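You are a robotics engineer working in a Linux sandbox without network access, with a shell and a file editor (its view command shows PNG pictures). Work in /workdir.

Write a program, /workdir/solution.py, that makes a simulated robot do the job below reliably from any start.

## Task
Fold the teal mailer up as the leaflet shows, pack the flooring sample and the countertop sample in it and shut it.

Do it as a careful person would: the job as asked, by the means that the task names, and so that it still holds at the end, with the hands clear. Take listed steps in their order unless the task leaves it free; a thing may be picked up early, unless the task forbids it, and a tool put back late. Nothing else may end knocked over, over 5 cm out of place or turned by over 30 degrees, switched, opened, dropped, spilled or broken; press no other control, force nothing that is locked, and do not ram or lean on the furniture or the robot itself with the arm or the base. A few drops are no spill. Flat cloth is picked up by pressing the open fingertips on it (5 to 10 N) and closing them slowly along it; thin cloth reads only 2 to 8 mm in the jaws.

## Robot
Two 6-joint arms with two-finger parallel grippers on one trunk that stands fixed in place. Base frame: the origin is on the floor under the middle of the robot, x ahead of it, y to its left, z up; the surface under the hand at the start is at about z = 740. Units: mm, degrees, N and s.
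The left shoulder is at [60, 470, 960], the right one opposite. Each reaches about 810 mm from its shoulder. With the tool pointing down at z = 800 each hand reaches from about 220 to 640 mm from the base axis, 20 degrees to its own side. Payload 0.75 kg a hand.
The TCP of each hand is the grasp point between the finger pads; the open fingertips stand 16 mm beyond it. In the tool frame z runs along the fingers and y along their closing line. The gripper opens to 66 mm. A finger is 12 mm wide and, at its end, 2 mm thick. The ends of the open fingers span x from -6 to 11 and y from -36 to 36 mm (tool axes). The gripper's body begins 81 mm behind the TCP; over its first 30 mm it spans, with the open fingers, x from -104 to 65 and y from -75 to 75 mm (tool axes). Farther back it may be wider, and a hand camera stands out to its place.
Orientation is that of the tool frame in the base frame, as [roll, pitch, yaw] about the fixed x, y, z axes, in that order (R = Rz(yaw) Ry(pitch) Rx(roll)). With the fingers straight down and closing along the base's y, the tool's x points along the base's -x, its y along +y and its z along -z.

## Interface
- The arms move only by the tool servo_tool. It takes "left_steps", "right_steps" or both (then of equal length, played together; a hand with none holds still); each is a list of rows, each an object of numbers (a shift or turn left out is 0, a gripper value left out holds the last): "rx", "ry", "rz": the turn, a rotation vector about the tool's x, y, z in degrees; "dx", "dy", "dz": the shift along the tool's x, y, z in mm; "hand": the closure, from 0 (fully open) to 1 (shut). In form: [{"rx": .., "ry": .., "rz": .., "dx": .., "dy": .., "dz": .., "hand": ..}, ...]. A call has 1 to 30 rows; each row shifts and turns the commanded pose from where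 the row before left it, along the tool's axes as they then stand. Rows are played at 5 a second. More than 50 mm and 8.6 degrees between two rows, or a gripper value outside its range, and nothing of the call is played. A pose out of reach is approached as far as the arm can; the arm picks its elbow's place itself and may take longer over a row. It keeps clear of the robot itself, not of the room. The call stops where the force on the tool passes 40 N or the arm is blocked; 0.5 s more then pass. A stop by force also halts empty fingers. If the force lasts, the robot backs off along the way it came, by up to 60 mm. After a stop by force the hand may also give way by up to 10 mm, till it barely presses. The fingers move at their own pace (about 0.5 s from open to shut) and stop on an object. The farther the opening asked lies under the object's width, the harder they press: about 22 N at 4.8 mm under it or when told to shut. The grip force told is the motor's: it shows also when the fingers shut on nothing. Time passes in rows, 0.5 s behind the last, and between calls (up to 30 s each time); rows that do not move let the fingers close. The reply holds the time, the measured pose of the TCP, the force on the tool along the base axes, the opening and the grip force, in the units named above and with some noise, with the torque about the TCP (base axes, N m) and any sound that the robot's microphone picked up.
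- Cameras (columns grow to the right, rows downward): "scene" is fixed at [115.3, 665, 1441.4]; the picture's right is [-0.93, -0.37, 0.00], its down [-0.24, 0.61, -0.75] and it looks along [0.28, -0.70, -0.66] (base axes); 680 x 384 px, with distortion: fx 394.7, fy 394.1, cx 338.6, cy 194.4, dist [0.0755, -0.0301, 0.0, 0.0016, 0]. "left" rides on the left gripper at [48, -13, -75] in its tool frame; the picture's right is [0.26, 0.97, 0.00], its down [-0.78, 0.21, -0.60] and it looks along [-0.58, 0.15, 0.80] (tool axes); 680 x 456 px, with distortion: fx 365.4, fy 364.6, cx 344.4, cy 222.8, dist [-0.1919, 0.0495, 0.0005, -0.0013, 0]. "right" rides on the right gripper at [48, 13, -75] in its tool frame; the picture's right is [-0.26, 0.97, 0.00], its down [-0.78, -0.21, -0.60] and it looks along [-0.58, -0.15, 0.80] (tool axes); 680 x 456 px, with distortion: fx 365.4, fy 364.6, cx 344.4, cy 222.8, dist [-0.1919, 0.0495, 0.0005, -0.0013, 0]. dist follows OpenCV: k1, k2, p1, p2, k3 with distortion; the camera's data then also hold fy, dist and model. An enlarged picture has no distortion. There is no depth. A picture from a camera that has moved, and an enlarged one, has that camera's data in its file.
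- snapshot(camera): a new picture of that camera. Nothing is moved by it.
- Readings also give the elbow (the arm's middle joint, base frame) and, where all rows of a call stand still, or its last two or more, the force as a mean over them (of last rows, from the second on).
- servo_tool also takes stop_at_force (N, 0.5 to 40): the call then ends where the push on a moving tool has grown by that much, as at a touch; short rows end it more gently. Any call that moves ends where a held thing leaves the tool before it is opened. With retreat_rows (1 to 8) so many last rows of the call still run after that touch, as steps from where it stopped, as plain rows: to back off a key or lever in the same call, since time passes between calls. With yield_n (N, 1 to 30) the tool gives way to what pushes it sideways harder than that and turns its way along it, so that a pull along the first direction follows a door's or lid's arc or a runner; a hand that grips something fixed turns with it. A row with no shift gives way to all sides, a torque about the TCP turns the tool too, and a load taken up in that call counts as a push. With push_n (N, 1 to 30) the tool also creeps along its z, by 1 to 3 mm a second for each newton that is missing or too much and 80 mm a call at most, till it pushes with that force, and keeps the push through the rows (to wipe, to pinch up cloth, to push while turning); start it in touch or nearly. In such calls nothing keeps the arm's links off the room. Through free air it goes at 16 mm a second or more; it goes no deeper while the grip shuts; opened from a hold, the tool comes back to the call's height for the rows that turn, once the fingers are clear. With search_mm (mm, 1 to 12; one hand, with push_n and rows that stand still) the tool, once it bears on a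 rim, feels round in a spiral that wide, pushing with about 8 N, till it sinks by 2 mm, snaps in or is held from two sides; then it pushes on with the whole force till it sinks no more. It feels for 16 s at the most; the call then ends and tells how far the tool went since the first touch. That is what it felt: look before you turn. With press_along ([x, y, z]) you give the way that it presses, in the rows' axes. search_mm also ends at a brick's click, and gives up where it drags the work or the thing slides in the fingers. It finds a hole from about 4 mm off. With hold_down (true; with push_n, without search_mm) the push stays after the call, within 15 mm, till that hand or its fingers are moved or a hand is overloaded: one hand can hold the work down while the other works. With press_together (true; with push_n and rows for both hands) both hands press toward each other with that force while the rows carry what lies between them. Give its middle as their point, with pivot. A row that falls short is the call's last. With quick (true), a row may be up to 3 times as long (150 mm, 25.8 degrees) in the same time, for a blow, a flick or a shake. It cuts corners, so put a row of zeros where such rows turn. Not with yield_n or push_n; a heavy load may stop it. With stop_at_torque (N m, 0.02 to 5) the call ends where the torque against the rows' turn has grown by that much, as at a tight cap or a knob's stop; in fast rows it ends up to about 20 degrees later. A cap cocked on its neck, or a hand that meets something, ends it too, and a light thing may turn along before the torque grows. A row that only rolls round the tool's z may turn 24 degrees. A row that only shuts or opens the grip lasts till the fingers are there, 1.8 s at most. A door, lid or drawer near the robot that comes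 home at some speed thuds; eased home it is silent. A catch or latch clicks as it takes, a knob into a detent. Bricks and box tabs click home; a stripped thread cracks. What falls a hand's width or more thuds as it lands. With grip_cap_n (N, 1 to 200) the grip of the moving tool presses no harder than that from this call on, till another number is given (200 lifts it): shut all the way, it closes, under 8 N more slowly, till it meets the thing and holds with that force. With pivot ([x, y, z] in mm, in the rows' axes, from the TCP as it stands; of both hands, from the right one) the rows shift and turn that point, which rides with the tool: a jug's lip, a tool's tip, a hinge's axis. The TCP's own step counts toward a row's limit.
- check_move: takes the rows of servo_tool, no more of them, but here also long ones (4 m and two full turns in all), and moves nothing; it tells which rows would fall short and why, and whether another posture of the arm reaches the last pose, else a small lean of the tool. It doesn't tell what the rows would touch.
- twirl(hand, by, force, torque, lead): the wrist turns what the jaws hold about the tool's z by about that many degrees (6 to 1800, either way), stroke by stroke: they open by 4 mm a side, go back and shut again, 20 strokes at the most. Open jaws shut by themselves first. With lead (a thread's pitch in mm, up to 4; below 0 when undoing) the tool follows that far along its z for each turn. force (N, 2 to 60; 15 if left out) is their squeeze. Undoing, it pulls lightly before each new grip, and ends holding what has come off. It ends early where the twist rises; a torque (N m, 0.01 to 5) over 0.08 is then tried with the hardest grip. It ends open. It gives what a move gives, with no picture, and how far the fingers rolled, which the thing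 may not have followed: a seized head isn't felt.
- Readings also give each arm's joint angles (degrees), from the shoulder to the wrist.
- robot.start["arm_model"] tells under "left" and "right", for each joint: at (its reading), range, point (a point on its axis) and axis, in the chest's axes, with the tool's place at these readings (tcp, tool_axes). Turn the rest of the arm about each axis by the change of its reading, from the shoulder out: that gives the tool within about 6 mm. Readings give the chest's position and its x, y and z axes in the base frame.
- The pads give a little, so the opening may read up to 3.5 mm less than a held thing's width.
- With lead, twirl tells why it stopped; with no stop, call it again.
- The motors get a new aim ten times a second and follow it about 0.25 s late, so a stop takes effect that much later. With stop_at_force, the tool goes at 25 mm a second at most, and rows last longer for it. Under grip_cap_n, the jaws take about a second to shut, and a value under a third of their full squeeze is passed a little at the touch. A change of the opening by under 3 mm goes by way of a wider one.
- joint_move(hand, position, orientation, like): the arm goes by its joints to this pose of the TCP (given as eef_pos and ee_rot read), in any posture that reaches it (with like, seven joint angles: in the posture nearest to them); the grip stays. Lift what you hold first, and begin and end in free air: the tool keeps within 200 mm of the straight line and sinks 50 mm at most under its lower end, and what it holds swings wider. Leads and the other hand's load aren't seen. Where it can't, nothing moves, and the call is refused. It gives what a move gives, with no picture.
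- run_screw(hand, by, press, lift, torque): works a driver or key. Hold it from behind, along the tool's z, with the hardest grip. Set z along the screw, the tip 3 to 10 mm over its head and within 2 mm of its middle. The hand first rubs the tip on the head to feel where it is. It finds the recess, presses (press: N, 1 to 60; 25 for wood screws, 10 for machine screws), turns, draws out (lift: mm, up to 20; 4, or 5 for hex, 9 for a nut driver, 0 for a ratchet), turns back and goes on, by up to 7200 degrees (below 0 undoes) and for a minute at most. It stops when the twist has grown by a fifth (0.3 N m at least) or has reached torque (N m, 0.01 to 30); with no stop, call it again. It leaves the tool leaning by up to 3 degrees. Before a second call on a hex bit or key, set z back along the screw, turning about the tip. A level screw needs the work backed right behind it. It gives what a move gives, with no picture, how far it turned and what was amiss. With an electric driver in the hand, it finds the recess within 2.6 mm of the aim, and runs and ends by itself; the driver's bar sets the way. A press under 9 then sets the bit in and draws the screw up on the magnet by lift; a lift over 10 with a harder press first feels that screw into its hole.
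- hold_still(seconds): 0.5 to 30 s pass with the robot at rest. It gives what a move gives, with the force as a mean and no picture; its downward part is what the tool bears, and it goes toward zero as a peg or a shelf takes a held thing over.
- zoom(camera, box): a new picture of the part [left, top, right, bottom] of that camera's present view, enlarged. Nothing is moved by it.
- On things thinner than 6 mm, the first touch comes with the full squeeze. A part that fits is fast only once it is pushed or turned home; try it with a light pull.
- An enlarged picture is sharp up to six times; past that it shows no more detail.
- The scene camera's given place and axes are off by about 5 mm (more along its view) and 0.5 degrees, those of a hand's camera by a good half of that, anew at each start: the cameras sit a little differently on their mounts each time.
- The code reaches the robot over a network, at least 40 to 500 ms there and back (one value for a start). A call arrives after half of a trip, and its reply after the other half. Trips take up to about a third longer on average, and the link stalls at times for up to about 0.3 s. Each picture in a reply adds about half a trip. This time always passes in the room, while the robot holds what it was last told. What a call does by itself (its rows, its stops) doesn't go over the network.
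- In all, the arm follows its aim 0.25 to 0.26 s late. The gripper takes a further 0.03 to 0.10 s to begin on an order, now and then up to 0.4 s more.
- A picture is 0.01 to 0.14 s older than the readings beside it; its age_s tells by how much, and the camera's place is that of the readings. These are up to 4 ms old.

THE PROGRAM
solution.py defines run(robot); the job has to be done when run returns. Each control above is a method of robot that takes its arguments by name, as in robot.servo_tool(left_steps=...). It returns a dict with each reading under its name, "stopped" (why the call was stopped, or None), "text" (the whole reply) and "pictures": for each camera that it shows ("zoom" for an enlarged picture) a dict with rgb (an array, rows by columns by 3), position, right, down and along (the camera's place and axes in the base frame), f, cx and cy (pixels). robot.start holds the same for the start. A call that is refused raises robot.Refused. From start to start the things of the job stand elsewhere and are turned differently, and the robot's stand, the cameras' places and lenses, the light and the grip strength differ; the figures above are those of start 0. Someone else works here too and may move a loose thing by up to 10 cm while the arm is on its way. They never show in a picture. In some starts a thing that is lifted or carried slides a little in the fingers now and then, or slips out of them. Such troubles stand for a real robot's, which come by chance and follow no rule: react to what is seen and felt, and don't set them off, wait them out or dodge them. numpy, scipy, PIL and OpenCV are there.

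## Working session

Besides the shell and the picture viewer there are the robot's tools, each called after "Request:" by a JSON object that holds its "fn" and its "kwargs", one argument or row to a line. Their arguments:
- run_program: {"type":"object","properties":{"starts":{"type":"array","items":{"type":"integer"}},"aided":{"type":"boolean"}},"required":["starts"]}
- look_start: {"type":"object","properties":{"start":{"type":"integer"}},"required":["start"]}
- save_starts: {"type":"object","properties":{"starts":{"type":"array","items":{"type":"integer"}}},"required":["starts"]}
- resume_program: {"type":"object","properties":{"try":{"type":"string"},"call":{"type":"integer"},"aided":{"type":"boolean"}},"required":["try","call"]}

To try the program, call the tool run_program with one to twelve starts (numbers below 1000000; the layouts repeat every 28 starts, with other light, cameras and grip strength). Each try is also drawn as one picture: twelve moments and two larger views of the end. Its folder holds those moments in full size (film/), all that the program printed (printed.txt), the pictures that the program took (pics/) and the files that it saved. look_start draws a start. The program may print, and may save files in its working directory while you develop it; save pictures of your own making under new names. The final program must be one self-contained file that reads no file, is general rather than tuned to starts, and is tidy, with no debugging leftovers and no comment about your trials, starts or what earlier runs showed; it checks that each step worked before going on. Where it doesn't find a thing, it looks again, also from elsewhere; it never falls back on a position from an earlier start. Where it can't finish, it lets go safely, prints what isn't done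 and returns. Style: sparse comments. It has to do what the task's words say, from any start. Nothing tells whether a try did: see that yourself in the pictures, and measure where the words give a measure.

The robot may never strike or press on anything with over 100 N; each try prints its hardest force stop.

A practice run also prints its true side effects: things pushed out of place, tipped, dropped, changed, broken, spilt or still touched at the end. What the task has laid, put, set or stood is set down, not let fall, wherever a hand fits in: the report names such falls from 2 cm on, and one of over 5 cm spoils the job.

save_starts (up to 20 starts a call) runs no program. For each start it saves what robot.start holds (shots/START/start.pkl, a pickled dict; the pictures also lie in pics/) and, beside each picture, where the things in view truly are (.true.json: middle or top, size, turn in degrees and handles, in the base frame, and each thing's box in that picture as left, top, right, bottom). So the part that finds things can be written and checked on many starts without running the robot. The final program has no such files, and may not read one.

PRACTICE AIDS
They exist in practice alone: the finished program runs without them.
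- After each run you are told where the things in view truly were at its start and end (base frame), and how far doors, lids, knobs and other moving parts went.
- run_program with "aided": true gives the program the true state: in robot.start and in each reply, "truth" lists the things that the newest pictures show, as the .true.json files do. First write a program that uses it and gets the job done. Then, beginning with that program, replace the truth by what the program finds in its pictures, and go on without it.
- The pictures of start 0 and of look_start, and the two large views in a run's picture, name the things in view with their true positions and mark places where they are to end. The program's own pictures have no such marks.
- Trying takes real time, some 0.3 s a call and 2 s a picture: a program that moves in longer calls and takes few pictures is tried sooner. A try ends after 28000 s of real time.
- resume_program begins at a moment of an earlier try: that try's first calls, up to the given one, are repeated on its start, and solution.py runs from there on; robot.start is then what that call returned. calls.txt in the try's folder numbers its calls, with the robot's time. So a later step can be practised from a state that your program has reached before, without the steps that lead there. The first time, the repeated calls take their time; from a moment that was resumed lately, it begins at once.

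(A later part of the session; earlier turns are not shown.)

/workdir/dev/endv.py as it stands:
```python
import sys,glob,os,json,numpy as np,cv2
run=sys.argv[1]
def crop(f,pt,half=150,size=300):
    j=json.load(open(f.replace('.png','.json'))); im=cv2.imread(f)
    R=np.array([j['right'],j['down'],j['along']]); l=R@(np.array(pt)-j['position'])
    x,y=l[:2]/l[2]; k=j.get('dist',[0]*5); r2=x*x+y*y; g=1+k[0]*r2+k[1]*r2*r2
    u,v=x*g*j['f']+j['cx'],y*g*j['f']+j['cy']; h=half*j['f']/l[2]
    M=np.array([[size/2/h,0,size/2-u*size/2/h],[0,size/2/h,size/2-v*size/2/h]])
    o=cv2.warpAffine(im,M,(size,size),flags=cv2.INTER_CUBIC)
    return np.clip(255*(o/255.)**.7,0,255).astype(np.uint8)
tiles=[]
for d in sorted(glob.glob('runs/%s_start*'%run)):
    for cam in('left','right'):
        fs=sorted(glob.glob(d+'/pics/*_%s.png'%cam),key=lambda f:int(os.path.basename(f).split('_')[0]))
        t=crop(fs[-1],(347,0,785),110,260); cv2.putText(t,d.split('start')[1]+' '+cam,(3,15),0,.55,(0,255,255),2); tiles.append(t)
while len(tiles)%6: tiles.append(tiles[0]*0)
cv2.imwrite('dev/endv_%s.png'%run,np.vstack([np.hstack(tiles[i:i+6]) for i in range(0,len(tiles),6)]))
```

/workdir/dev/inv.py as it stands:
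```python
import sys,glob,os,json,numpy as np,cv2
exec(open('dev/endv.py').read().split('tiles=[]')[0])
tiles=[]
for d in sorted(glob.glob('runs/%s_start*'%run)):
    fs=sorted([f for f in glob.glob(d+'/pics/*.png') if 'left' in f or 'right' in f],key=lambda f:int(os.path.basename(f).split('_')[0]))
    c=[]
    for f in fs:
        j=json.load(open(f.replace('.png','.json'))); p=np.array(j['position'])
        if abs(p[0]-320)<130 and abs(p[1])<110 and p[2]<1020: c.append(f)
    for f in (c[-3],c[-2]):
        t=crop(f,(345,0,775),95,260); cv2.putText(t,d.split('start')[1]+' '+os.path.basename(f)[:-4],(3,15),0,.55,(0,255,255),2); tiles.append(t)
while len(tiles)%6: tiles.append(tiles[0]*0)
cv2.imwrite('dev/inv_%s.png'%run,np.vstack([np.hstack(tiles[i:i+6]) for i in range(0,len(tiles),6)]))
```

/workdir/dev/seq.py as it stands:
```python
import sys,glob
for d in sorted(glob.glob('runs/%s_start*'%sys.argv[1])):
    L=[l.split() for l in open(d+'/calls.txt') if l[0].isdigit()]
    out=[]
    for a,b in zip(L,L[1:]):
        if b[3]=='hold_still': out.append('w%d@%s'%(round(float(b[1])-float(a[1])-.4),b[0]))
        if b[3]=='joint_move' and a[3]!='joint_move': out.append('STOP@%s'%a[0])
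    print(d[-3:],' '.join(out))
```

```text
truly, parts that move: teal mailer left inner wall turns from 90 (shut) to 0 (open) degrees: 0 at the start, 0 to 109.3 on the way, 88.1 at the end; teal mailer left wall top turns from 90 (shut) to 0 (open) degrees: 0 at the start, -0.6 to 94.4 on the way, 91.2 at the end; teal mailer left outer wall turns from 90 (shut) to 0 (open) degrees: -0 at the start, -0.1 to 90.9 on the way, 89.6 at the end; teal mailer left back ear turns from 90 (shut) to 0 (open) degrees: 0 at the start, 0 to 172 on the way, 89.6 at the end; teal mailer left front ear turns from 90 (shut) to 0 (open) degrees: -0 at the start, -43.1 to 172 on the way, 89.5 at the end; teal mailer left lid wing turns from 90 (shut) to 0 (open) degrees: 0 at the start, 0 to 166.4 on the way, 96.4 at the end; teal mailer back wall turns from 90 (shut) to 0 (open) degrees: -0 at the start, -0.4 to 92.4 on the way, 89.3 at the end; teal mailer front wall turns from 90 (shut) to 0 (open) degrees: 0 at the start, 0 to 150.7 on the way, 91.2 at the end
The mailer is folded, packed and shut.

start 115: the program ran to its end; ended at 1411 s after 836 calls; force stops 0; side effects: none; picture: runs/100_start115/film.png
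truly, at the start (base frame, mm): teal mailer middle [310.0, -31.0, 741.0], turned -95.0 degrees; flooring sample middle [430.0, -350.0, 748.0], turned 126.0 degrees; teal mailer inside top [314.0, -31.0, 743.0], turned -95.0 degrees; countertop sample middle [243.0, 302.0, 748.0], turned 23.0 degrees; teal mailer right back ear middle [387.0, -153.0, 741.0], turned to 0.0 degrees (shut 90.0, open 0.0); teal mailer right lid wing middle [477.0, -151.0, 741.0], turned to 0.0 degrees (shut 90.0, open 0.0); teal mailer right inner wall middle [293.0, -227.0, 741.0], turned to 0.0 degrees (shut 90.0, open 0.0); teal mailer right wall top middle [296.0, -192.0, 741.0], turned to 0.0 degrees (shut 90.0, open 0.0); teal mailer left wall top middle [324.0, 131.0, 741.0], turned to 0.0 degrees (shut 90.0, open 0.0); teal mailer left outer wall middle [320.0, 95.0, 741.0], turned to -0.0 degrees (shut 90.0, open 0.0); teal mailer right outer wall middle [299.0, -156.0, 741.0], turned to -0.0 degrees (shut 90.0, open 0.0); teal mailer left inner wall middle [327.0, 166.0, 741.0], turned to 0.0 degrees (shut 90.0, open 0.0); teal mailer left back ear middle [407.0, 77.0, 741.0], turned to 0.0 degrees (shut 90.0, open 0.0); teal mailer left front ear middle [232.0, 92.0, 741.0], turned to -0.0 degrees (shut 90.0, open 0.0); teal mailer back wall middle [399.0, -38.0, 741.0], turned to -0.0 degrees (shut 90.0, open 0.0); teal mailer lid middle [486.0, -46.0, 741.0], turned to -0.0 degrees (shut 90.0, open 0.0)
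truly, at the end (base frame, mm): teal mailer middle [337.0, -3.0, 741.0], turned -100.0 degrees; model steps middle [295.0, 435.0, 748.0], turned -90.0 degrees; model roof middle [425.0, 475.0, 763.0], turned -88.0 degrees; model bed middle [210.0, 415.0, 753.0], turned -90.0 degrees; teal mailer left wall top middle [353.0, 86.0, 806.0], turned to 94.8 degrees (shut 90.0, open 0.0); teal mailer right wall top middle [321.0, -91.0, 806.0], turned to 91.3 degrees (shut 90.0, open 0.0); model porch middle [285.0, 525.0, 758.0], turned -90.0 degrees; model sofa middle [205.0, 490.0, 752.0], turned -90.0 degrees; teal mailer left outer wall middle [353.0, 89.0, 774.0], turned to 89.6 degrees (shut 90.0, open 0.0); teal mailer left front ear middle [321.0, 92.0, 773.0], turned to 89.5 degrees (shut 90.0, open 0.0); teal mailer right outer wall middle [321.0, -95.0, 774.0], turned to 89.6 degrees (shut 90.0, open 0.0); teal mailer left inner wall middle [352.0, 83.0, 774.0], turned to 85.1 degrees (shut 90.0, open 0.0); teal mailer right inner wall middle [322.0, -88.0, 774.0], turned to 88.1 degrees (shut 90.0, open 0.0); teal mailer left lid wing middle [352.0, 74.0, 780.0], turned to 98.5 degrees (shut 90.0, open 0.0); teal mailer right lid wing middle [324.0, -82.0, 780.0], turned to 94.6 degrees (shut 90.0, open 0.0); model tree middle [370.0, 600.0, 769.0], turned -90.0 degrees
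truly, parts that move: teal mailer right back ear turns from 90 (shut) to 0 (open) degrees: 0 at the start, 0 to 172 on the way, 89.5 at the end; teal mailer right lid wing turns from 90 (shut) to 0 (open) degrees: 0 at the start, 0 to 169.5 on the way, 94.6 at the end; teal mailer right inner wall turns from 90 (shut) to 0 (open) degrees: 0 at the start, -0.1 to 109.4 on the way, 88.1 at the end; teal mailer right wall top turns from 90 (shut) to 0 (open) degrees: 0 at the start, -0.3 to 98.5 on the way, 91.3 at the end; teal mailer left wall top turns from 90 (shut) to 0 (open) degrees: 0 at the start, -0.3 to 94.9 on the way, 94.8 at the end; teal mailer left outer wall turns from 90 (shut) to 0 (open) degrees: -0 at the start, -0.2 to 90.9 on the way, 89.6 at the end; teal mailer right outer wall turns from 90 (shut) to 0 (open) degrees: -0 at the start, -0.2 to 90.8 on the way, 89.6 at the end; teal mailer left inner wall turns from 90 (shut) to 0 (open) degrees: 0 at the start, 0 to 99.8 on the way, 85.1 at the end
The mailer is folded, packed and shut.

start 116: the program ran to its end; ended at 1279 s after 742 calls; force stops 0; side effects: none; picture: runs/100_start116/film.png
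truly, at the start (base frame, mm): teal mailer middle [339.0, 38.0, 741.0], turned -89.0 degrees; flooring sample middle [428.0, -337.0, 748.0], turned 99.0 degrees; teal mailer inside top [343.0, 38.0, 743.0], turned -89.0 degrees; countertop sample middle [332.0, 350.0, 748.0], turned 54.0 degrees; teal mailer left outer wall middle [337.0, 164.0, 741.0], turned to -0.0 degrees (shut 90.0, open 0.0); teal mailer left wall top middle [337.0, 200.0, 741.0], turned to 0.0 degrees (shut 90.0, open 0.0); teal mailer left front ear middle [250.0, 152.0, 741.0], turned to -0.0 degrees (shut 90.0, open 0.0); teal mailer left inner wall middle [336.0, 235.0, 741.0], turned to 0.0 degrees (shut 90.0, open 0.0); teal mailer left back ear middle [425.0, 155.0, 741.0], turned to 0.0 degrees (shut 90.0, open 0.0); teal mailer right front ear middle [253.0, -78.0, 741.0], turned to -0.0 degrees (shut 90.0, open 0.0); teal mailer front wall middle [250.0, 37.0, 741.0], turned to 0.0 degrees (shut 90.0, open 0.0); teal mailer right outer wall middle [341.0, -88.0, 741.0], turned to -0.0 degrees (shut 90.0, open 0.0); teal mailer right wall top middle [341.0, -124.0, 741.0], turned to 0.0 degrees (shut 90.0, open 0.0); teal mailer right inner wall middle [342.0, -159.0, 741.0], turned to 0.0 degrees (shut 90.0, open 0.0); teal mailer back wall middle [428.0, 40.0, 741.0], turned to -0.0 degrees (shut 90.0, open 0.0); teal mailer left lid wing middle [514.0, 147.0, 741.0], turned to 0.0 degrees (shut 90.0, open 0.0)
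truly, at the end (base frame, mm): teal mailer middle [340.0, -4.0, 741.0], turned -94.0 degrees; teal mailer right wall top middle [334.0, -94.0, 806.0], turned to 92.2 degrees (shut 90.0, open 0.0); teal mailer left wall top middle [347.0, 86.0, 806.0], turned to 92.8 degrees (shut 90.0, open 0.0); model bed middle [260.0, 515.0, 753.0], turned -90.0 degrees; model steps middle [345.0, 535.0, 748.0], turned -90.0 degrees; teal mailer right outer wall middle [334.0, -98.0, 774.0], turned to 89.6 degrees (shut 90.0, open 0.0); teal mailer right inner wall middle [334.0, -91.0, 774.0], turned to 87.2 degrees (shut 90.0, open 0.0); teal mailer right lid wing middle [338.0, -86.0, 780.0], turned to 91.7 degrees (shut 90.0, open 0.0); teal mailer left outer wall middle [347.0, 89.0, 774.0], turned to 89.6 degrees (shut 90.0, open 0.0); teal mailer left lid wing middle [349.0, 77.0, 780.0], turned to 90.5 degrees (shut 90.0, open 0.0); teal mailer left inner wall middle [346.0, 82.0, 774.0], turned to 86.6 degrees (shut 90.0, open 0.0); model roof middle [475.0, 575.0, 763.0], turned -88.0 degrees; model sofa middle [255.0, 590.0, 752.0], turned -90.0 degrees; model porch middle [335.0, 625.0, 758.0], turned -90.0 degrees; teal mailer lid middle [343.0, -5.0, 804.0], turned to 93.0 degrees (shut 90.0, open 0.0); teal mailer back wall middle [397.0, -8.0, 774.0], turned to 89.3 degrees (shut 90.0, open 0.0)
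truly, parts that move: teal mailer left outer wall turns from 90 (shut) to 0 (open) degrees: -0 at the start, -0.2 to 90.9 on the way, 89.6 at the end; teal mailer left wall top turns from 90 (shut) to 0 (open) degrees: 0 at the start, -0.5 to 95.1 on the way, 92.8 at the end; teal mailer left front ear turns from 90 (shut) to 0 (open) degrees: -0 at the start, -49.5 to 172 on the way, 89.5 at the end; teal mailer left inner wall turns from 90 (shut) to 0 (open) degrees: 0 at the start, 0 to 109.4 on the way, 86.6 at the end; teal mailer left back ear turns from 90 (shut) to 0 (open) degrees: 0 at the start, 0 to 172 on the way, 89.5 at the end; teal mailer right front ear turns from 90 (shut) to 0 (open) degrees: -0 at the start, -49.5 to 172 on the way, 89.5 at the end; teal mailer front wall turns from 90 (shut) to 0 (open) degrees: 0 at the start, 0 to 152.4 on the way, 91.2 at the end; teal mailer right outer wall turns from 90 (shut) to 0 (open) degrees: -0 at the start, -0.2 to 90.8 on the way, 89.6 at the end
The mailer is folded, packed and shut.

start 117: the program ran to its end; ended at 1709 s after 850 calls; force stops 0; side effects: none; picture: runs/100_start117/film.png
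truly, at the start (base frame, mm): teal mailer middle [279.0, 18.0, 741.0], turned -74.0 degrees; flooring sample middle [258.0, -291.0, 748.0], turned -12.0 degrees; teal mailer inside top [283.0, 19.0, 743.0], turned -74.0 degrees; countertop sample middle [266.0, 419.0, 748.0], turned 51.0 degrees; teal mailer right back ear middle [395.0, -69.0, 741.0], turned to 0.0 degrees (shut 90.0, open 0.0); teal mailer right wall top middle [323.0, -138.0, 741.0], turned to 0.0 degrees (shut 90.0, open 0.0); teal mailer right inner wall middle [332.0, -172.0, 741.0], turned to 0.0 degrees (shut 90.0, open 0.0); teal mailer right outer wall middle [313.0, -103.0, 741.0], turned to -0.0 degrees (shut 90.0, open 0.0); teal mailer right lid wing middle [478.0, -37.0, 741.0], turned to 0.0 degrees (shut 90.0, open 0.0); teal mailer right front ear middle [226.0, -116.0, 741.0], turned to -0.0 degrees (shut 90.0, open 0.0); teal mailer back wall middle [365.0, 42.0, 741.0], turned to -0.0 degrees (shut 90.0, open 0.0); teal mailer left back ear middle [333.0, 152.0, 741.0], turned to 0.0 degrees (shut 90.0, open 0.0); teal mailer left lid wing middle [421.0, 168.0, 741.0], turned to 0.0 degrees (shut 90.0, open 0.0); teal mailer lid middle [449.0, 65.0, 741.0], turned to -0.0 degrees (shut 90.0, open 0.0); teal mailer left wall top middle [236.0, 174.0, 741.0], turned to 0.0 degrees (shut 90.0, open 0.0); teal mailer left outer wall middle [246.0, 139.0, 741.0], turned to -0.0 degrees (shut 90.0, open 0.0)
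truly, at the end (base frame, mm): teal mailer middle [328.0, -3.0, 741.0], turned -96.0 degrees; teal mailer right wall top middle [319.0, -92.0, 806.0], turned to 92.0 degrees (shut 90.0, open 0.0); teal mailer left wall top middle [337.0, 87.0, 806.0], turned to 91.6 degrees (shut 90.0, open 0.0); model steps middle [295.0, 535.0, 748.0], turned -90.0 degrees; teal mailer right outer wall middle [319.0, -96.0, 774.0], turned to 89.6 degrees (shut 90.0, open 0.0); model bed middle [210.0, 515.0, 753.0], turned -90.0 degrees; teal mailer right inner wall middle [319.0, -88.0, 774.0], turned to 87.4 degrees (shut 90.0, open 0.0); teal mailer right lid wing middle [323.0, -83.0, 780.0], turned to 92.6 degrees (shut 90.0, open 0.0); teal mailer left outer wall middle [338.0, 91.0, 774.0], turned to 89.6 degrees (shut 90.0, open 0.0); teal mailer left inner wall middle [337.0, 83.0, 774.0], turned to 87.7 degrees (shut 90.0, open 0.0); teal mailer left lid wing middle [339.0, 78.0, 780.0], turned to 91.0 degrees (shut 90.0, open 0.0); model roof middle [425.0, 575.0, 763.0], turned -88.0 degrees; model sofa middle [205.0, 590.0, 752.0], turned -90.0 degrees; model porch middle [285.0, 625.0, 758.0], turned -90.0 degrees; teal mailer lid middle [330.0, -3.0, 804.0], turned to 92.9 degrees (shut 90.0, open 0.0); teal mailer back wall middle [385.0, -8.0, 774.0], turned to 89.3 degrees (shut 90.0, open 0.0)
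truly, parts that move: teal mailer right back ear turns from 90 (shut) to 0 (open) degrees: 0 at the start, 0 to 172 on the way, 89.5 at the end; teal mailer right wall top turns from 90 (shut) to 0 (open) degrees: 0 at the start, -0.3 to 98.1 on the way, 92 at the end; teal mailer right inner wall turns from 90 (shut) to 0 (open) degrees: 0 at the start, 0 to 109.8 on the way, 87.4 at the end; teal mailer right outer wall turns from 90 (shut) to 0 (open) degrees: -0 at the start, -0.2 to 90.8 on the way, 89.6 at the end; teal mailer right lid wing turns from 90 (shut) to 0 (open) degrees: 0 at the start, 0 to 164.6 on the way, 92.6 at the end; teal mailer right front ear turns from 90 (shut) to 0 (open) degrees: -0 at the start, -47.6 to 172 on the way, 89.5 at the end; teal mailer back wall turns from 90 (shut) to 0 (open) degrees: -0 at the start, -0.2 to 92.4 on the way, 89.3 at the end; teal mailer left back ear turns from 90 (shut) to 0 (open) degrees: 0 at the start, 0 to 172 on the way, 89.6 at the end
The mailer is folded, packed and shut.

start 118: the program ran to its end; ended at 1405 s after 833 calls; force stops 0; side effects: none; picture: runs/100_start118/film.png
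truly, at the start (base frame, mm): teal mailer middle [307.0, 96.0, 741.0], turned -101.0 degrees; flooring sample middle [481.0, -273.0, 748.0], turned -179.0 degrees; teal mailer inside top [311.0, 95.0, 743.0], turned -101.0 degrees; countertop sample middle [512.0, 276.0, 748.0], turned 131.0 degrees; teal mailer right back ear middle [371.0, -34.0, 741.0], turned to 0.0 degrees (shut 90.0, open 0.0); teal mailer right wall top middle [276.0, -63.0, 741.0], turned to 0.0 degrees (shut 90.0, open 0.0); teal mailer right inner wall middle [269.0, -97.0, 741.0], turned to 0.0 degrees (shut 90.0, open 0.0); teal mailer right outer wall middle [283.0, -28.0, 741.0], turned to -0.0 degrees (shut 90.0, open 0.0); teal mailer right lid wing middle [460.0, -42.0, 741.0], turned to 0.0 degrees (shut 90.0, open 0.0); teal mailer left outer wall middle [332.0, 220.0, 741.0], turned to -0.0 degrees (shut 90.0, open 0.0); teal mailer left wall top middle [339.0, 255.0, 741.0], turned to 0.0 degrees (shut 90.0, open 0.0); teal mailer left back ear middle [415.0, 192.0, 741.0], turned to 0.0 degrees (shut 90.0, open 0.0); teal mailer left inner wall middle [345.0, 289.0, 741.0], turned to 0.0 degrees (shut 90.0, open 0.0); teal mailer right front ear middle [199.0, 0.0, 741.0], turned to -0.0 degrees (shut 90.0, open 0.0); teal mailer back wall middle [395.0, 79.0, 741.0], turned to -0.0 degrees (shut 90.0, open 0.0); teal mailer left front ear middle [244.0, 226.0, 741.0], turned to -0.0 degrees (shut 90.0, open 0.0)
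truly, at the end (base frame, mm): teal mailer middle [337.0, 0.0, 741.0], turned -96.0 degrees; teal mailer right wall top middle [328.0, -90.0, 806.0], turned to 91.7 degrees (shut 90.0, open 0.0); teal mailer left wall top middle [346.0, 89.0, 806.0], turned to 92.2 degrees (shut 90.0, open 0.0); teal mailer right outer wall middle [328.0, -93.0, 774.0], turned to 89.6 degrees (shut 90.0, open 0.0); teal mailer left outer wall middle [347.0, 93.0, 774.0], turned to 89.6 degrees (shut 90.0, open 0.0); teal mailer right inner wall middle [328.0, -86.0, 774.0], turned to 87.6 degrees (shut 90.0, open 0.0); teal mailer left inner wall middle [346.0, 86.0, 774.0], turned to 87.2 degrees (shut 90.0, open 0.0); teal mailer right lid wing middle [332.0, -80.0, 780.0], turned to 96.0 degrees (shut 90.0, open 0.0); teal mailer left lid wing middle [348.0, 78.0, 780.0], turned to 97.2 degrees (shut 90.0, open 0.0); model bed middle [260.0, 565.0, 753.0], turned -90.0 degrees; model steps middle [345.0, 585.0, 748.0], turned -90.0 degrees; teal mailer lid middle [339.0, -1.0, 804.0], turned to 92.7 degrees (shut 90.0, open 0.0); model roof middle [475.0, 625.0, 763.0], turned -88.0 degrees; model sofa middle [255.0, 640.0, 752.0], turned -90.0 degrees; teal mailer back wall middle [394.0, -6.0, 774.0], turned to 89.6 degrees (shut 90.0, open 0.0); teal mailer front wall middle [281.0, 5.0, 774.0], turned to 90.8 degrees (shut 90.0, open 0.0)
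truly, parts that move: teal mailer right back ear turns from 90 (shut) to 0 (open) degrees: 0 at the start, 0 to 172 on the way, 89.5 at the end; teal mailer right wall top turns from 90 (shut) to 0 (open) degrees: 0 at the start, -0.1 to 98.3 on the way, 91.7 at the end; teal mailer right inner wall turns from 90 (shut) to 0 (open) degrees: 0 at the start, 0 to 109.2 on the way, 87.6 at the end; teal mailer right outer wall turns from 90 (shut) to 0 (open) degrees: -0 at the start, -0.1 to 90.7 on the way, 89.6 at the end; teal mailer right lid wing turns from 90 (shut) to 0 (open) degrees: 0 at the start, 0 to 166.7 on the way, 96 at the end; teal mailer left outer wall turns from 90 (shut) to 0 (open) degrees: -0 at the start, -0.2 to 91 on the way, 89.6 at the end; teal mailer left wall top turns from 90 (shut) to 0 (open) degrees: 0 at the start, -0.3 to 94 on the way, 92.2 at the end; teal mailer left back ear turns from 90 (shut) to 0 (open) degrees: 0 at the start, 0 to 172 on the way, 89.5 at the end
The mailer is folded, packed and shut.

start 119: the program ran to its end; ended at 1485 s after 771 calls; force stops 0; side effects: none; picture: runs/100_start119/film.png
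truly, at the start (base frame, mm): teal mailer middle [266.0, 39.0, 741.0], turned -65.0 degrees; flooring sample middle [366.0, -328.0, 748.0], turned -120.0 degrees; teal mailer inside top [270.0, 41.0, 743.0], turned -65.0 degrees; countertop sample middle [334.0, 384.0, 748.0], turned -114.0 degrees; teal mailer right wall top middle [334.0, -108.0, 741.0], turned to 0.0 degrees (shut 90.0, open 0.0); teal mailer right inner wall middle [348.0, -140.0, 741.0], turned to 0.0 degrees (shut 90.0, open 0.0); teal mailer right outer wall middle [319.0, -75.0, 741.0], turned to -0.0 degrees (shut 90.0, open 0.0); teal mailer left back ear middle [298.0, 180.0, 741.0], turned to 0.0 degrees (shut 90.0, open 0.0); teal mailer right back ear middle [394.0, -29.0, 741.0], turned to 0.0 degrees (shut 90.0, open 0.0); teal mailer right front ear middle [235.0, -102.0, 741.0], turned to -0.0 degrees (shut 90.0, open 0.0); teal mailer left lid wing middle [382.0, 209.0, 741.0], turned to 0.0 degrees (shut 90.0, open 0.0); teal mailer back wall middle [347.0, 77.0, 741.0], turned to -0.0 degrees (shut 90.0, open 0.0); teal mailer left outer wall middle [214.0, 154.0, 741.0], turned to -0.0 degrees (shut 90.0, open 0.0); teal mailer left wall top middle [199.0, 186.0, 741.0], turned to 0.0 degrees (shut 90.0, open 0.0); teal mailer lid middle [427.0, 113.0, 741.0], turned to -0.0 degrees (shut 90.0, open 0.0); teal mailer left inner wall middle [184.0, 218.0, 741.0], turned to 0.0 degrees (shut 90.0, open 0.0)
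truly, at the end (base frame, mm): teal mailer middle [360.0, 2.0, 741.0], turned -98.0 degrees; teal mailer right wall top middle [348.0, -87.0, 806.0], turned to 91.8 degrees (shut 90.0, open 0.0); teal mailer left wall top middle [373.0, 91.0, 806.0], turned to 92.0 degrees (shut 90.0, open 0.0); model steps middle [295.0, 535.0, 748.0], turned -90.0 degrees; teal mailer right outer wall middle [348.0, -91.0, 774.0], turned to 89.6 degrees (shut 90.0, open 0.0); teal mailer left outer wall middle [373.0, 95.0, 774.0], turned to 89.6 degrees (shut 90.0, open 0.0); teal mailer right inner wall middle [349.0, -84.0, 774.0], turned to 87.6 degrees (shut 90.0, open 0.0); teal mailer left inner wall middle [372.0, 88.0, 774.0], turned to 87.4 degrees (shut 90.0, open 0.0); teal mailer right lid wing middle [353.0, -78.0, 781.0], turned to 94.4 degrees (shut 90.0, open 0.0); teal mailer left lid wing middle [374.0, 81.0, 781.0], turned to 94.2 degrees (shut 90.0, open 0.0); model roof middle [425.0, 575.0, 763.0], turned -88.0 degrees; model bed middle [210.0, 515.0, 753.0], turned -90.0 degrees; model porch middle [285.0, 625.0, 758.0], turned -90.0 degrees; model sofa middle [205.0, 590.0, 752.0], turned -90.0 degrees; teal mailer lid middle [363.0, 2.0, 805.0], turned to 92.7 degrees (shut 90.0, open 0.0); teal mailer back wall middle [417.0, -6.0, 774.0], turned to 89.3 degrees (shut 90.0, open 0.0)
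truly, parts that move: teal mailer right wall top turns from 90 (shut) to 0 (open) degrees: 0 at the start, -0.3 to 98.8 on the way, 91.8 at the end; teal mailer right inner wall turns from 90 (shut) to 0 (open) degrees: 0 at the start, -0.1 to 109.5 on the way, 87.6 at the end; teal mailer right outer wall turns from 90 (shut) to 0 (open) degrees: -0 at the start, -0.2 to 90.8 on the way, 89.6 at the end; teal mailer left back ear turns from 90 (shut) to 0 (open) degrees: 0 at the start, 0 to 172 on the way, 89.6 at the end; teal mailer right back ear turns from 90 (shut) to 0 (open) degrees: 0 at the start, 0 to 172 on the way, 89.5 at the end; teal mailer right front ear turns from 90 (shut) to 0 (open) degrees: -0 at the start, -47.5 to 172 on the way, 89.5 at the end; teal mailer left lid wing turns from 90 (shut) to 0 (open) degrees: 0 at the start, 0 to 164.8 on the way, 94.2 at the end; teal mailer back wall turns from 90 (shut) to 0 (open) degrees: -0 at the start, -0.4 to 92.4 on the way, 89.3 at the end
The mailer is folded, packed and shut.

start 120: the program ran to its end; ended at 1713 s after 912 calls; force stops 0; side effects: none; picture: runs/100_start120/film.png
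truly, at the start (base frame, mm): teal mailer middle [297.0, -21.0, 741.0], turned -98.0 degrees; flooring sample middle [379.0, -298.0, 748.0], turned -175.0 degrees; teal mailer inside top [301.0, -21.0, 743.0], turned -98.0 degrees; countertop sample middle [347.0, 301.0, 748.0], turned 83.0 degrees; teal mailer left back ear middle [401.0, 80.0, 741.0], turned to 0.0 degrees (shut 90.0, open 0.0); teal mailer left wall top middle [321.0, 139.0, 741.0], turned to 0.0 degrees (shut 90.0, open 0.0); teal mailer left inner wall middle [326.0, 174.0, 741.0], turned to 0.0 degrees (shut 90.0, open 0.0); teal mailer left outer wall middle [316.0, 104.0, 741.0], turned to -0.0 degrees (shut 90.0, open 0.0); teal mailer left lid wing middle [487.0, 58.0, 741.0], turned to 0.0 degrees (shut 90.0, open 0.0); teal mailer left front ear middle [227.0, 106.0, 741.0], turned to -0.0 degrees (shut 90.0, open 0.0); teal mailer back wall middle [385.0, -34.0, 741.0], turned to -0.0 degrees (shut 90.0, open 0.0); teal mailer lid middle [472.0, -47.0, 741.0], turned to -0.0 degrees (shut 90.0, open 0.0); teal mailer right outer wall middle [278.0, -145.0, 741.0], turned to -0.0 degrees (shut 90.0, open 0.0); teal mailer right wall top middle [273.0, -181.0, 741.0], turned to 0.0 degrees (shut 90.0, open 0.0); teal mailer right back ear middle [367.0, -147.0, 741.0], turned to 0.0 degrees (shut 90.0, open 0.0); teal mailer right inner wall middle [268.0, -216.0, 741.0], turned to 0.0 degrees (shut 90.0, open 0.0)
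truly, at the end (base frame, mm): teal mailer middle [341.0, 2.0, 741.0], turned -102.0 degrees; teal mailer left wall top middle [359.0, 91.0, 806.0], turned to 91.4 degrees (shut 90.0, open 0.0); teal mailer right wall top middle [323.0, -86.0, 806.0], turned to 91.3 degrees (shut 90.0, open 0.0); model steps middle [295.0, 535.0, 748.0], turned -90.0 degrees; teal mailer left outer wall middle [360.0, 94.0, 774.0], turned to 89.6 degrees (shut 90.0, open 0.0); teal mailer right outer wall middle [322.0, -89.0, 774.0], turned to 89.6 degrees (shut 90.0, open 0.0); teal mailer left lid wing middle [359.0, 80.0, 784.0], turned to 97.2 degrees (shut 90.0, open 0.0); teal mailer right lid wing middle [327.0, -76.0, 784.0], turned to 94.6 degrees (shut 90.0, open 0.0); model bed middle [210.0, 515.0, 753.0], turned -90.0 degrees; teal mailer right inner wall middle [324.0, -82.0, 774.0], turned to 88.0 degrees (shut 90.0, open 0.0); model roof middle [425.0, 575.0, 763.0], turned -88.0 degrees; model sofa middle [205.0, 590.0, 752.0], turned -90.0 degrees; model porch middle [285.0, 625.0, 758.0], turned -90.0 degrees; teal mailer lid middle [344.0, 2.0, 808.0], turned to 89.5 degrees (shut 90.0, open 0.0); teal mailer tuck flap middle [289.0, 13.0, 780.0], turned to 90.2 degrees (shut 90.0, open 0.0); teal mailer back wall middle [397.0, -9.0, 774.0], turned to 89.2 degrees (shut 90.0, open 0.0)
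truly, parts that move: teal mailer left back ear turns from 90 (shut) to 0 (open) degrees: 0 at the start, 0 to 172 on the way, 89.5 at the end; teal mailer left wall top turns from 90 (shut) to 0 (open) degrees: 0 at the start, -0.3 to 94.9 on the way, 91.4 at the end; teal mailer left inner wall turns from 90 (shut) to 0 (open) degrees: 0 at the start, 0 to 108.8 on the way, 88 at the end; teal mailer left outer wall turns from 90 (shut) to 0 (open) degrees: -0 at the start, -0.2 to 90.9 on the way, 89.6 at the end; teal mailer left lid wing turns from 90 (shut) to 0 (open) degrees: 0 at the start, 0 to 166.1 on the way, 97.2 at the end; teal mailer left front ear turns from 90 (shut) to 0 (open) degrees: -0 at the start, -52.4 to 172 on the way, 89.5 at the end; teal mailer back wall turns from 90 (shut) to 0 (open) degrees: -0 at the start, -0.3 to 91.8 on the way, 89.2 at the end; teal mailer lid turns from 90 (shut) to 0 (open) degrees: -0 at the start, -62 to 96.5 on the way, 89.5 at the end
The mailer is folded, packed and shut.

start 121: the program ran to its end; ended at 1235 s after 749 calls; force stops 0; side effects: none; picture: runs/100_start121/film.png
truly, at the start (base frame, mm): teal mailer middle [338.0, 37.0, 741.0], turned -122.0 degrees; flooring sample middle [397.0, -308.0, 748.0], turned 5.0 degrees; teal mailer inside top [341.0, 35.0, 743.0], turned -122.0 degrees; countertop sample middle [482.0, 334.0, 748.0], turned 132.0 degrees; teal mailer right back ear middle [352.0, -107.0, 741.0], turned to 0.0 degrees (shut 90.0, open 0.0); teal mailer right outer wall middle [271.0, -70.0, 741.0], turned to -0.0 degrees (shut 90.0, open 0.0); teal mailer right wall top middle [253.0, -100.0, 741.0], turned to 0.0 degrees (shut 90.0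, open 0.0); teal mailer left front ear middle [324.0, 181.0, 741.0], turned to -0.0 degrees (shut 90.0, open 0.0); teal mailer right lid wing middle [432.0, -146.0, 741.0], turned to 0.0 degrees (shut 90.0, open 0.0); teal mailer back wall middle [414.0, -10.0, 741.0], turned to -0.0 degrees (shut 90.0, open 0.0); teal mailer right inner wall middle [234.0, -130.0, 741.0], turned to 0.0 degrees (shut 90.0, open 0.0); teal mailer front wall middle [262.0, 84.0, 741.0], turned to 0.0 degrees (shut 90.0, open 0.0); teal mailer left outer wall middle [404.0, 144.0, 741.0], turned to -0.0 degrees (shut 90.0, open 0.0); teal mailer left wall top middle [423.0, 175.0, 741.0], turned to 0.0 degrees (shut 90.0, open 0.0); teal mailer lid middle [488.0, -56.0, 741.0], turned to -0.0 degrees (shut 90.0, open 0.0); teal mailer left inner wall middle [442.0, 205.0, 741.0], turned to 0.0 degrees (shut 90.0, open 0.0)
truly, at the end (base frame, mm): teal mailer middle [341.0, -2.0, 741.0], turned -97.0 degrees; teal mailer right wall top middle [330.0, -91.0, 806.0], turned to 91.8 degrees (shut 90.0, open 0.0); teal mailer left wall top middle [353.0, 88.0, 806.0], turned to 92.2 degrees (shut 90.0, open 0.0); teal mailer right outer wall middle [330.0, -95.0, 774.0], turned to 89.6 degrees (shut 90.0, open 0.0); teal mailer left outer wall middle [353.0, 91.0, 774.0], turned to 89.6 degrees (shut 90.0, open 0.0); teal mailer right inner wall middle [331.0, -87.0, 774.0], turned to 87.6 degrees (shut 90.0, open 0.0); teal mailer right lid wing middle [333.0, -81.0, 780.0], turned to 95.9 degrees (shut 90.0, open 0.0); teal mailer left inner wall middle [352.0, 84.0, 774.0], turned to 87.2 degrees (shut 90.0, open 0.0); teal mailer left lid wing middle [352.0, 76.0, 780.0], turned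 to 97.1 degrees (shut 90.0, open 0.0); model bed middle [260.0, 565.0, 753.0], turned -90.0 degrees; model steps middle [345.0, 585.0, 748.0], turned -90.0 degrees; teal mailer lid middle [342.0, -2.0, 804.0], turned to 91.3 degrees (shut 90.0, open 0.0); model roof middle [475.0, 625.0, 763.0], turned -88.0 degrees; model sofa middle [255.0, 640.0, 752.0], turned -90.0 degrees; teal mailer back wall middle [397.0, -9.0, 774.0], turned to 91.1 degrees (shut 90.0, open 0.0); teal mailer front wall middle [285.0, 5.0, 774.0], turned to 89.3 degrees (shut 90.0, open 0.0)
truly, parts that move: teal mailer right back ear turns from 90 (shut) to 0 (open) degrees: 0 at the start, 0 to 172 on the way, 89.5 at the end; teal mailer right outer wall turns from 90 (shut) to 0 (open) degrees: -0 at the start, -0.2 to 90.8 on the way, 89.6 at the end; teal mailer right wall top turns from 90 (shut) to 0 (open) degrees: 0 at the start, -0.4 to 98.8 on the way, 91.8 at the end; teal mailer left front ear turns from 90 (shut) to 0 (open) degrees: -0 at the start, -50.3 to 172 on the way, 89.5 at the end; teal mailer right lid wing turns from 90 (shut) to 0 (open) degrees: 0 at the start, 0 to 166.1 on the way, 95.9 at the end; teal mailer back wall turns from 90 (shut) to 0 (open) degrees: -0 at the start, -0.1 to 92.4 on the way, 91.1 at the end; teal mailer right inner wall turns from 90 (shut) to 0 (open) degrees: 0 at the start, 0 to 109.4 on the way, 87.6 at the end; teal mailer front wall turns from 90 (shut) to 0 (open) degrees: 0 at the start, 0 to 152.6 on the way, 89.3 at the end
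The mailer is folded, packed and shut.

start 122: the program ran to its end; ended at 1615 s after 946 calls; force stops 0; side effects: none; picture: runs/100_start122/film.png
truly, at the start (base frame, mm): teal mailer middle [366.0, -87.0, 741.0], turned -110.0 degrees; flooring sample middle [309.0, -405.0, 748.0], turned 111.0 degrees; teal mailer inside top [370.0, -89.0, 743.0], turned -110.0 degrees; countertop sample middle [348.0, 295.0, 748.0], turned 149.0 degrees; teal mailer right back ear middle [410.0, -225.0, 741.0], turned to 0.0 degrees (shut 90.0, open 0.0); teal mailer right lid wing middle [497.0, -246.0, 741.0], turned to 0.0 degrees (shut 90.0, open 0.0); teal mailer right wall top middle [312.0, -240.0, 741.0], turned to 0.0 degrees (shut 90.0, open 0.0); teal mailer right outer wall middle [324.0, -206.0, 741.0], turned to -0.0 degrees (shut 90.0, open 0.0); teal mailer right inner wall middle [300.0, -273.0, 741.0], turned to 0.0 degrees (shut 90.0, open 0.0); teal mailer back wall middle [450.0, -117.0, 741.0], turned to -0.0 degrees (shut 90.0, open 0.0); teal mailer lid middle [532.0, -146.0, 741.0], turned to -0.0 degrees (shut 90.0, open 0.0); teal mailer right front ear middle [245.0, -167.0, 741.0], turned to -0.0 degrees (shut 90.0, open 0.0); teal mailer tuck flap middle [611.0, -174.0, 741.0], turned to -0.0 degrees (shut 90.0, open 0.0); teal mailer left front ear middle [322.0, 50.0, 741.0], turned to -0.0 degrees (shut 90.0, open 0.0); teal mailer front wall middle [283.0, -58.0, 741.0], turned to 0.0 degrees (shut 90.0, open 0.0); teal mailer left outer wall middle [408.0, 31.0, 741.0], turned to -0.0 degrees (shut 90.0, open 0.0)
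truly, at the end (base frame, mm): teal mailer middle [349.0, -2.0, 741.0], turned -101.0 degrees; model bed middle [310.0, 415.0, 753.0], turned -90.0 degrees; model steps middle [395.0, 435.0, 748.0], turned -90.0 degrees; model sofa middle [305.0, 490.0, 752.0], turned -90.0 degrees; model porch middle [385.0, 525.0, 758.0], turned -90.0 degrees; teal mailer right wall top middle [332.0, -91.0, 807.0], turned to 88.4 degrees (shut 90.0, open 0.0); teal mailer left wall top middle [366.0, 86.0, 807.0], turned to 88.4 degrees (shut 90.0, open 0.0); model roof middle [525.0, 475.0, 763.0], turned -88.0 degrees; teal mailer right outer wall middle [332.0, -94.0, 774.0], turned to 89.6 degrees (shut 90.0, open 0.0); teal mailer left outer wall middle [367.0, 89.0, 774.0], turned to 89.6 degrees (shut 90.0, open 0.0); teal mailer right lid wing middle [335.0, -80.0, 788.0], turned to 98.0 degrees (shut 90.0, open 0.0); teal mailer left lid wing middle [365.0, 75.0, 788.0], turned to 97.7 degrees (shut 90.0, open 0.0); teal mailer right inner wall middle [333.0, -87.0, 775.0], turned to 91.0 degrees (shut 90.0, open 0.0); model kitchen counter middle [305.0, 580.0, 756.0], turned -90.0 degrees; model bathtub middle [385.0, 600.0, 749.0], turned -90.0 degrees; model tree middle [470.0, 600.0, 769.0], turned -90.0 degrees
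truly, parts that move: teal mailer right back ear turns from 90 (shut) to 0 (open) degrees: 0 at the start, 0 to 172 on the way, 89.5 at the end; teal mailer right lid wing turns from 90 (shut) to 0 (open) degrees: 0 at the start, 0 to 166.9 on the way, 98 at the end; teal mailer right wall top turns from 90 (shut) to 0 (open) degrees: 0 at the start, -0.3 to 98.1 on the way, 88.4 at the end; teal mailer right outer wall turns from 90 (shut) to 0 (open) degrees: -0 at the start, -0.2 to 90.7 on the way, 89.6 at the end; teal mailer right inner wall turns from 90 (shut) to 0 (open) degrees: 0 at the start, -0.1 to 109.1 on the way, 91 at the end; teal mailer back wall turns from 90 (shut) to 0 (open) degrees: -0 at the start, -0.3 to 92.4 on the way, 88.9 at the end; teal mailer lid turns from 90 (shut) to 0 (open) degrees: -0 at the start, -61.4 to 98.6 on the way, 85.6 at the end; teal mailer right front ear turns from 90 (shut) to 0 (open) degrees: -0 at the start, -56.4 to 172 on the way, 89.5 at the end
The mailer is folded, packed and shut.

start 123: the program ran to its end; ended at 1598 s after 974 calls; force stops 0; side effects: none; picture: runs/100_start123/film.png
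truly, at the start (base frame, mm): teal mailer middle [340.0, 5.0, 741.0], turned -114.0 degrees; flooring sample middle [353.0, -330.0, 748.0], turned -22.0 degrees; teal mailer inside top [344.0, 3.0, 743.0], turned -114.0 degrees; countertop sample middle [436.0, 327.0, 748.0], turned 149.0 degrees; teal mailer right back ear middle [373.0, -136.0, 741.0], turned to 0.0 degrees (shut 90.0, open 0.0); teal mailer right lid wing middle [458.0, -164.0, 741.0], turned to 0.0 degrees (shut 90.0, open 0.0); teal mailer right wall top middle [274.0, -143.0, 741.0], turned to 0.0 degrees (shut 90.0, open 0.0); teal mailer right inner wall middle [260.0, -176.0, 741.0], turned to 0.0 degrees (shut 90.0, open 0.0); teal mailer right outer wall middle [289.0, -111.0, 741.0], turned to -0.0 degrees (shut 90.0, open 0.0); teal mailer front wall middle [259.0, 41.0, 741.0], turned to 0.0 degrees (shut 90.0, open 0.0); teal mailer left front ear middle [307.0, 145.0, 741.0], turned to -0.0 degrees (shut 90.0, open 0.0); teal mailer back wall middle [422.0, -32.0, 741.0], turned to -0.0 degrees (shut 90.0, open 0.0); teal mailer left outer wall middle [391.0, 120.0, 741.0], turned to -0.0 degrees (shut 90.0, open 0.0); teal mailer lid middle [501.0, -67.0, 741.0], turned to -0.0 degrees (shut 90.0, open 0.0); teal mailer right front ear middle [213.0, -65.0, 741.0], turned to -0.0 degrees (shut 90.0, open 0.0); teal mailer left wall top middle [406.0, 153.0, 741.0], turned to 0.0 degrees (shut 90.0, open 0.0)
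truly, at the end (base frame, mm): teal mailer middle [346.0, 3.0, 741.0], turned -95.0 degrees; teal mailer left wall top middle [354.0, 93.0, 806.0], turned to 92.6 degrees (shut 90.0, open 0.0); teal mailer right wall top middle [337.0, -87.0, 806.0], turned to 92.1 degrees (shut 90.0, open 0.0); model steps middle [345.0, 535.0, 748.0], turned -90.0 degrees; model bed middle [260.0, 515.0, 753.0], turned -90.0 degrees; teal mailer left outer wall middle [354.0, 96.0, 774.0], turned to 89.6 degrees (shut 90.0, open 0.0); teal mailer left inner wall middle [353.0, 89.0, 774.0], turned to 86.8 degrees (shut 90.0, open 0.0); teal mailer right outer wall middle [337.0, -90.0, 774.0], turned to 89.6 degrees (shut 90.0, open 0.0); teal mailer left lid wing middle [356.0, 81.0, 781.0], turned to 99.2 degrees (shut 90.0, open 0.0); teal mailer right inner wall middle [338.0, -83.0, 774.0], turned to 87.3 degrees (shut 90.0, open 0.0); teal mailer right lid wing middle [342.0, -74.0, 781.0], turned to 100.5 degrees (shut 90.0, open 0.0); model roof middle [475.0, 575.0, 763.0], turned -88.0 degrees; model sofa middle [255.0, 590.0, 752.0], turned -90.0 degrees; model porch middle [335.0, 625.0, 758.0], turned -90.0 degrees; teal mailer lid middle [348.0, 3.0, 804.0], turned to 93.0 degrees (shut 90.0, open 0.0); teal mailer front wall middle [290.0, 8.0, 774.0], turned to 91.2 degrees (shut 90.0, open 0.0)
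truly, parts that move: teal mailer right back ear turns from 90 (shut) to 0 (open) degrees: 0 at the start, 0 to 172 on the way, 89.5 at the end; teal mailer right lid wing turns from 90 (shut) to 0 (open) degrees: 0 at the start, 0 to 168.6 on the way, 100.5 at the end; teal mailer right wall top turns from 90 (shut) to 0 (open) degrees: 0 at the start, -0.4 to 98.1 on the way, 92.1 at the end; teal mailer right inner wall turns from 90 (shut) to 0 (open) degrees: 0 at the start, -0.1 to 109.4 on the way, 87.3 at the end; teal mailer right outer wall turns from 90 (shut) to 0 (open) degrees: -0 at the start, -0.2 to 90.8 on the way, 89.6 at the end; teal mailer front wall turns from 90 (shut) to 0 (open) degrees: 0 at the start, 0 to 154.2 on the way, 91.2 at the end; teal mailer left front ear turns from 90 (shut) to 0 (open) degrees: -0 at the start, -55.9 to 172 on the way, 89.5 at the end; teal mailer back wall turns from 90 (shut) to 0 (open) degrees: -0 at the start, -0.3 to 92.4 on the way, 89.3 at the end
The mailer is folded, packed and shut.
```

```bash
cd /workdir && ls && cmp solution.py dev/sol_100.py && echo same && python3 dev/endv.py 100; python3 dev/inv.py 100; python3 dev/seq.py 100
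```

```text
dev
pics
runs
shots
solution.py
src
start0
same
112 w7@165 w8@226 w10@359 w4@553 w18@564 w4@624 w18@635 w6@734 w8@806
113 w7@158 w7@223 w10@353 w4@547 w18@558 w4@623 w18@634 w6@730 w8@802
114 w7@157 w7@215 w10@291 w4@463 w18@474 w5@532 w18@542 w6@642 w9@741
115 w7@174 w7@240 w10@318 w4@498 w18@509 w4@577 w18@588 w6@683 STOP@770 w8@780 w8@819
116 w7@140 w7@207 w10@284 w4@473 w18@484 w4@549 w18@560 w6@654 w8@725
117 w8@172 w8@236 w11@320 w5@556 w19@567 w5@628 w19@639 w7@733 STOP@823 w9@833
118 w7@174 w7@238 w10@371 w4@564 w18@575 w4@631 w18@642 w6@746 w8@816
119 w7@161 w7@221 w10@299 w4@490 w18@501 w4@566 w18@577 w6@677 STOP@740 STOP@744 w9@754
120 w7@196 w7@254 w10@332 w4@518 w18@529 w4@584 w18@595 w6@692 STOP@755 w8@767 w6@800 w6@823 w8@895
121 w7@142 w7@203 w10@279 w4@474 w18@485 w4@550 w18@561 w6@660 w8@732
122 w7@169 w7@228 w10@308 w4@500 w18@511 w4@569 w18@580 STOP@582 STOP@653 w6@732 w8@803 w6@835 w6@858 w8@929
123 w7@143 w7@209 w10@439 w4@682 w18@693 w4@748 w18@759 STOP@761 w6@854 STOP@942 w8@957
```

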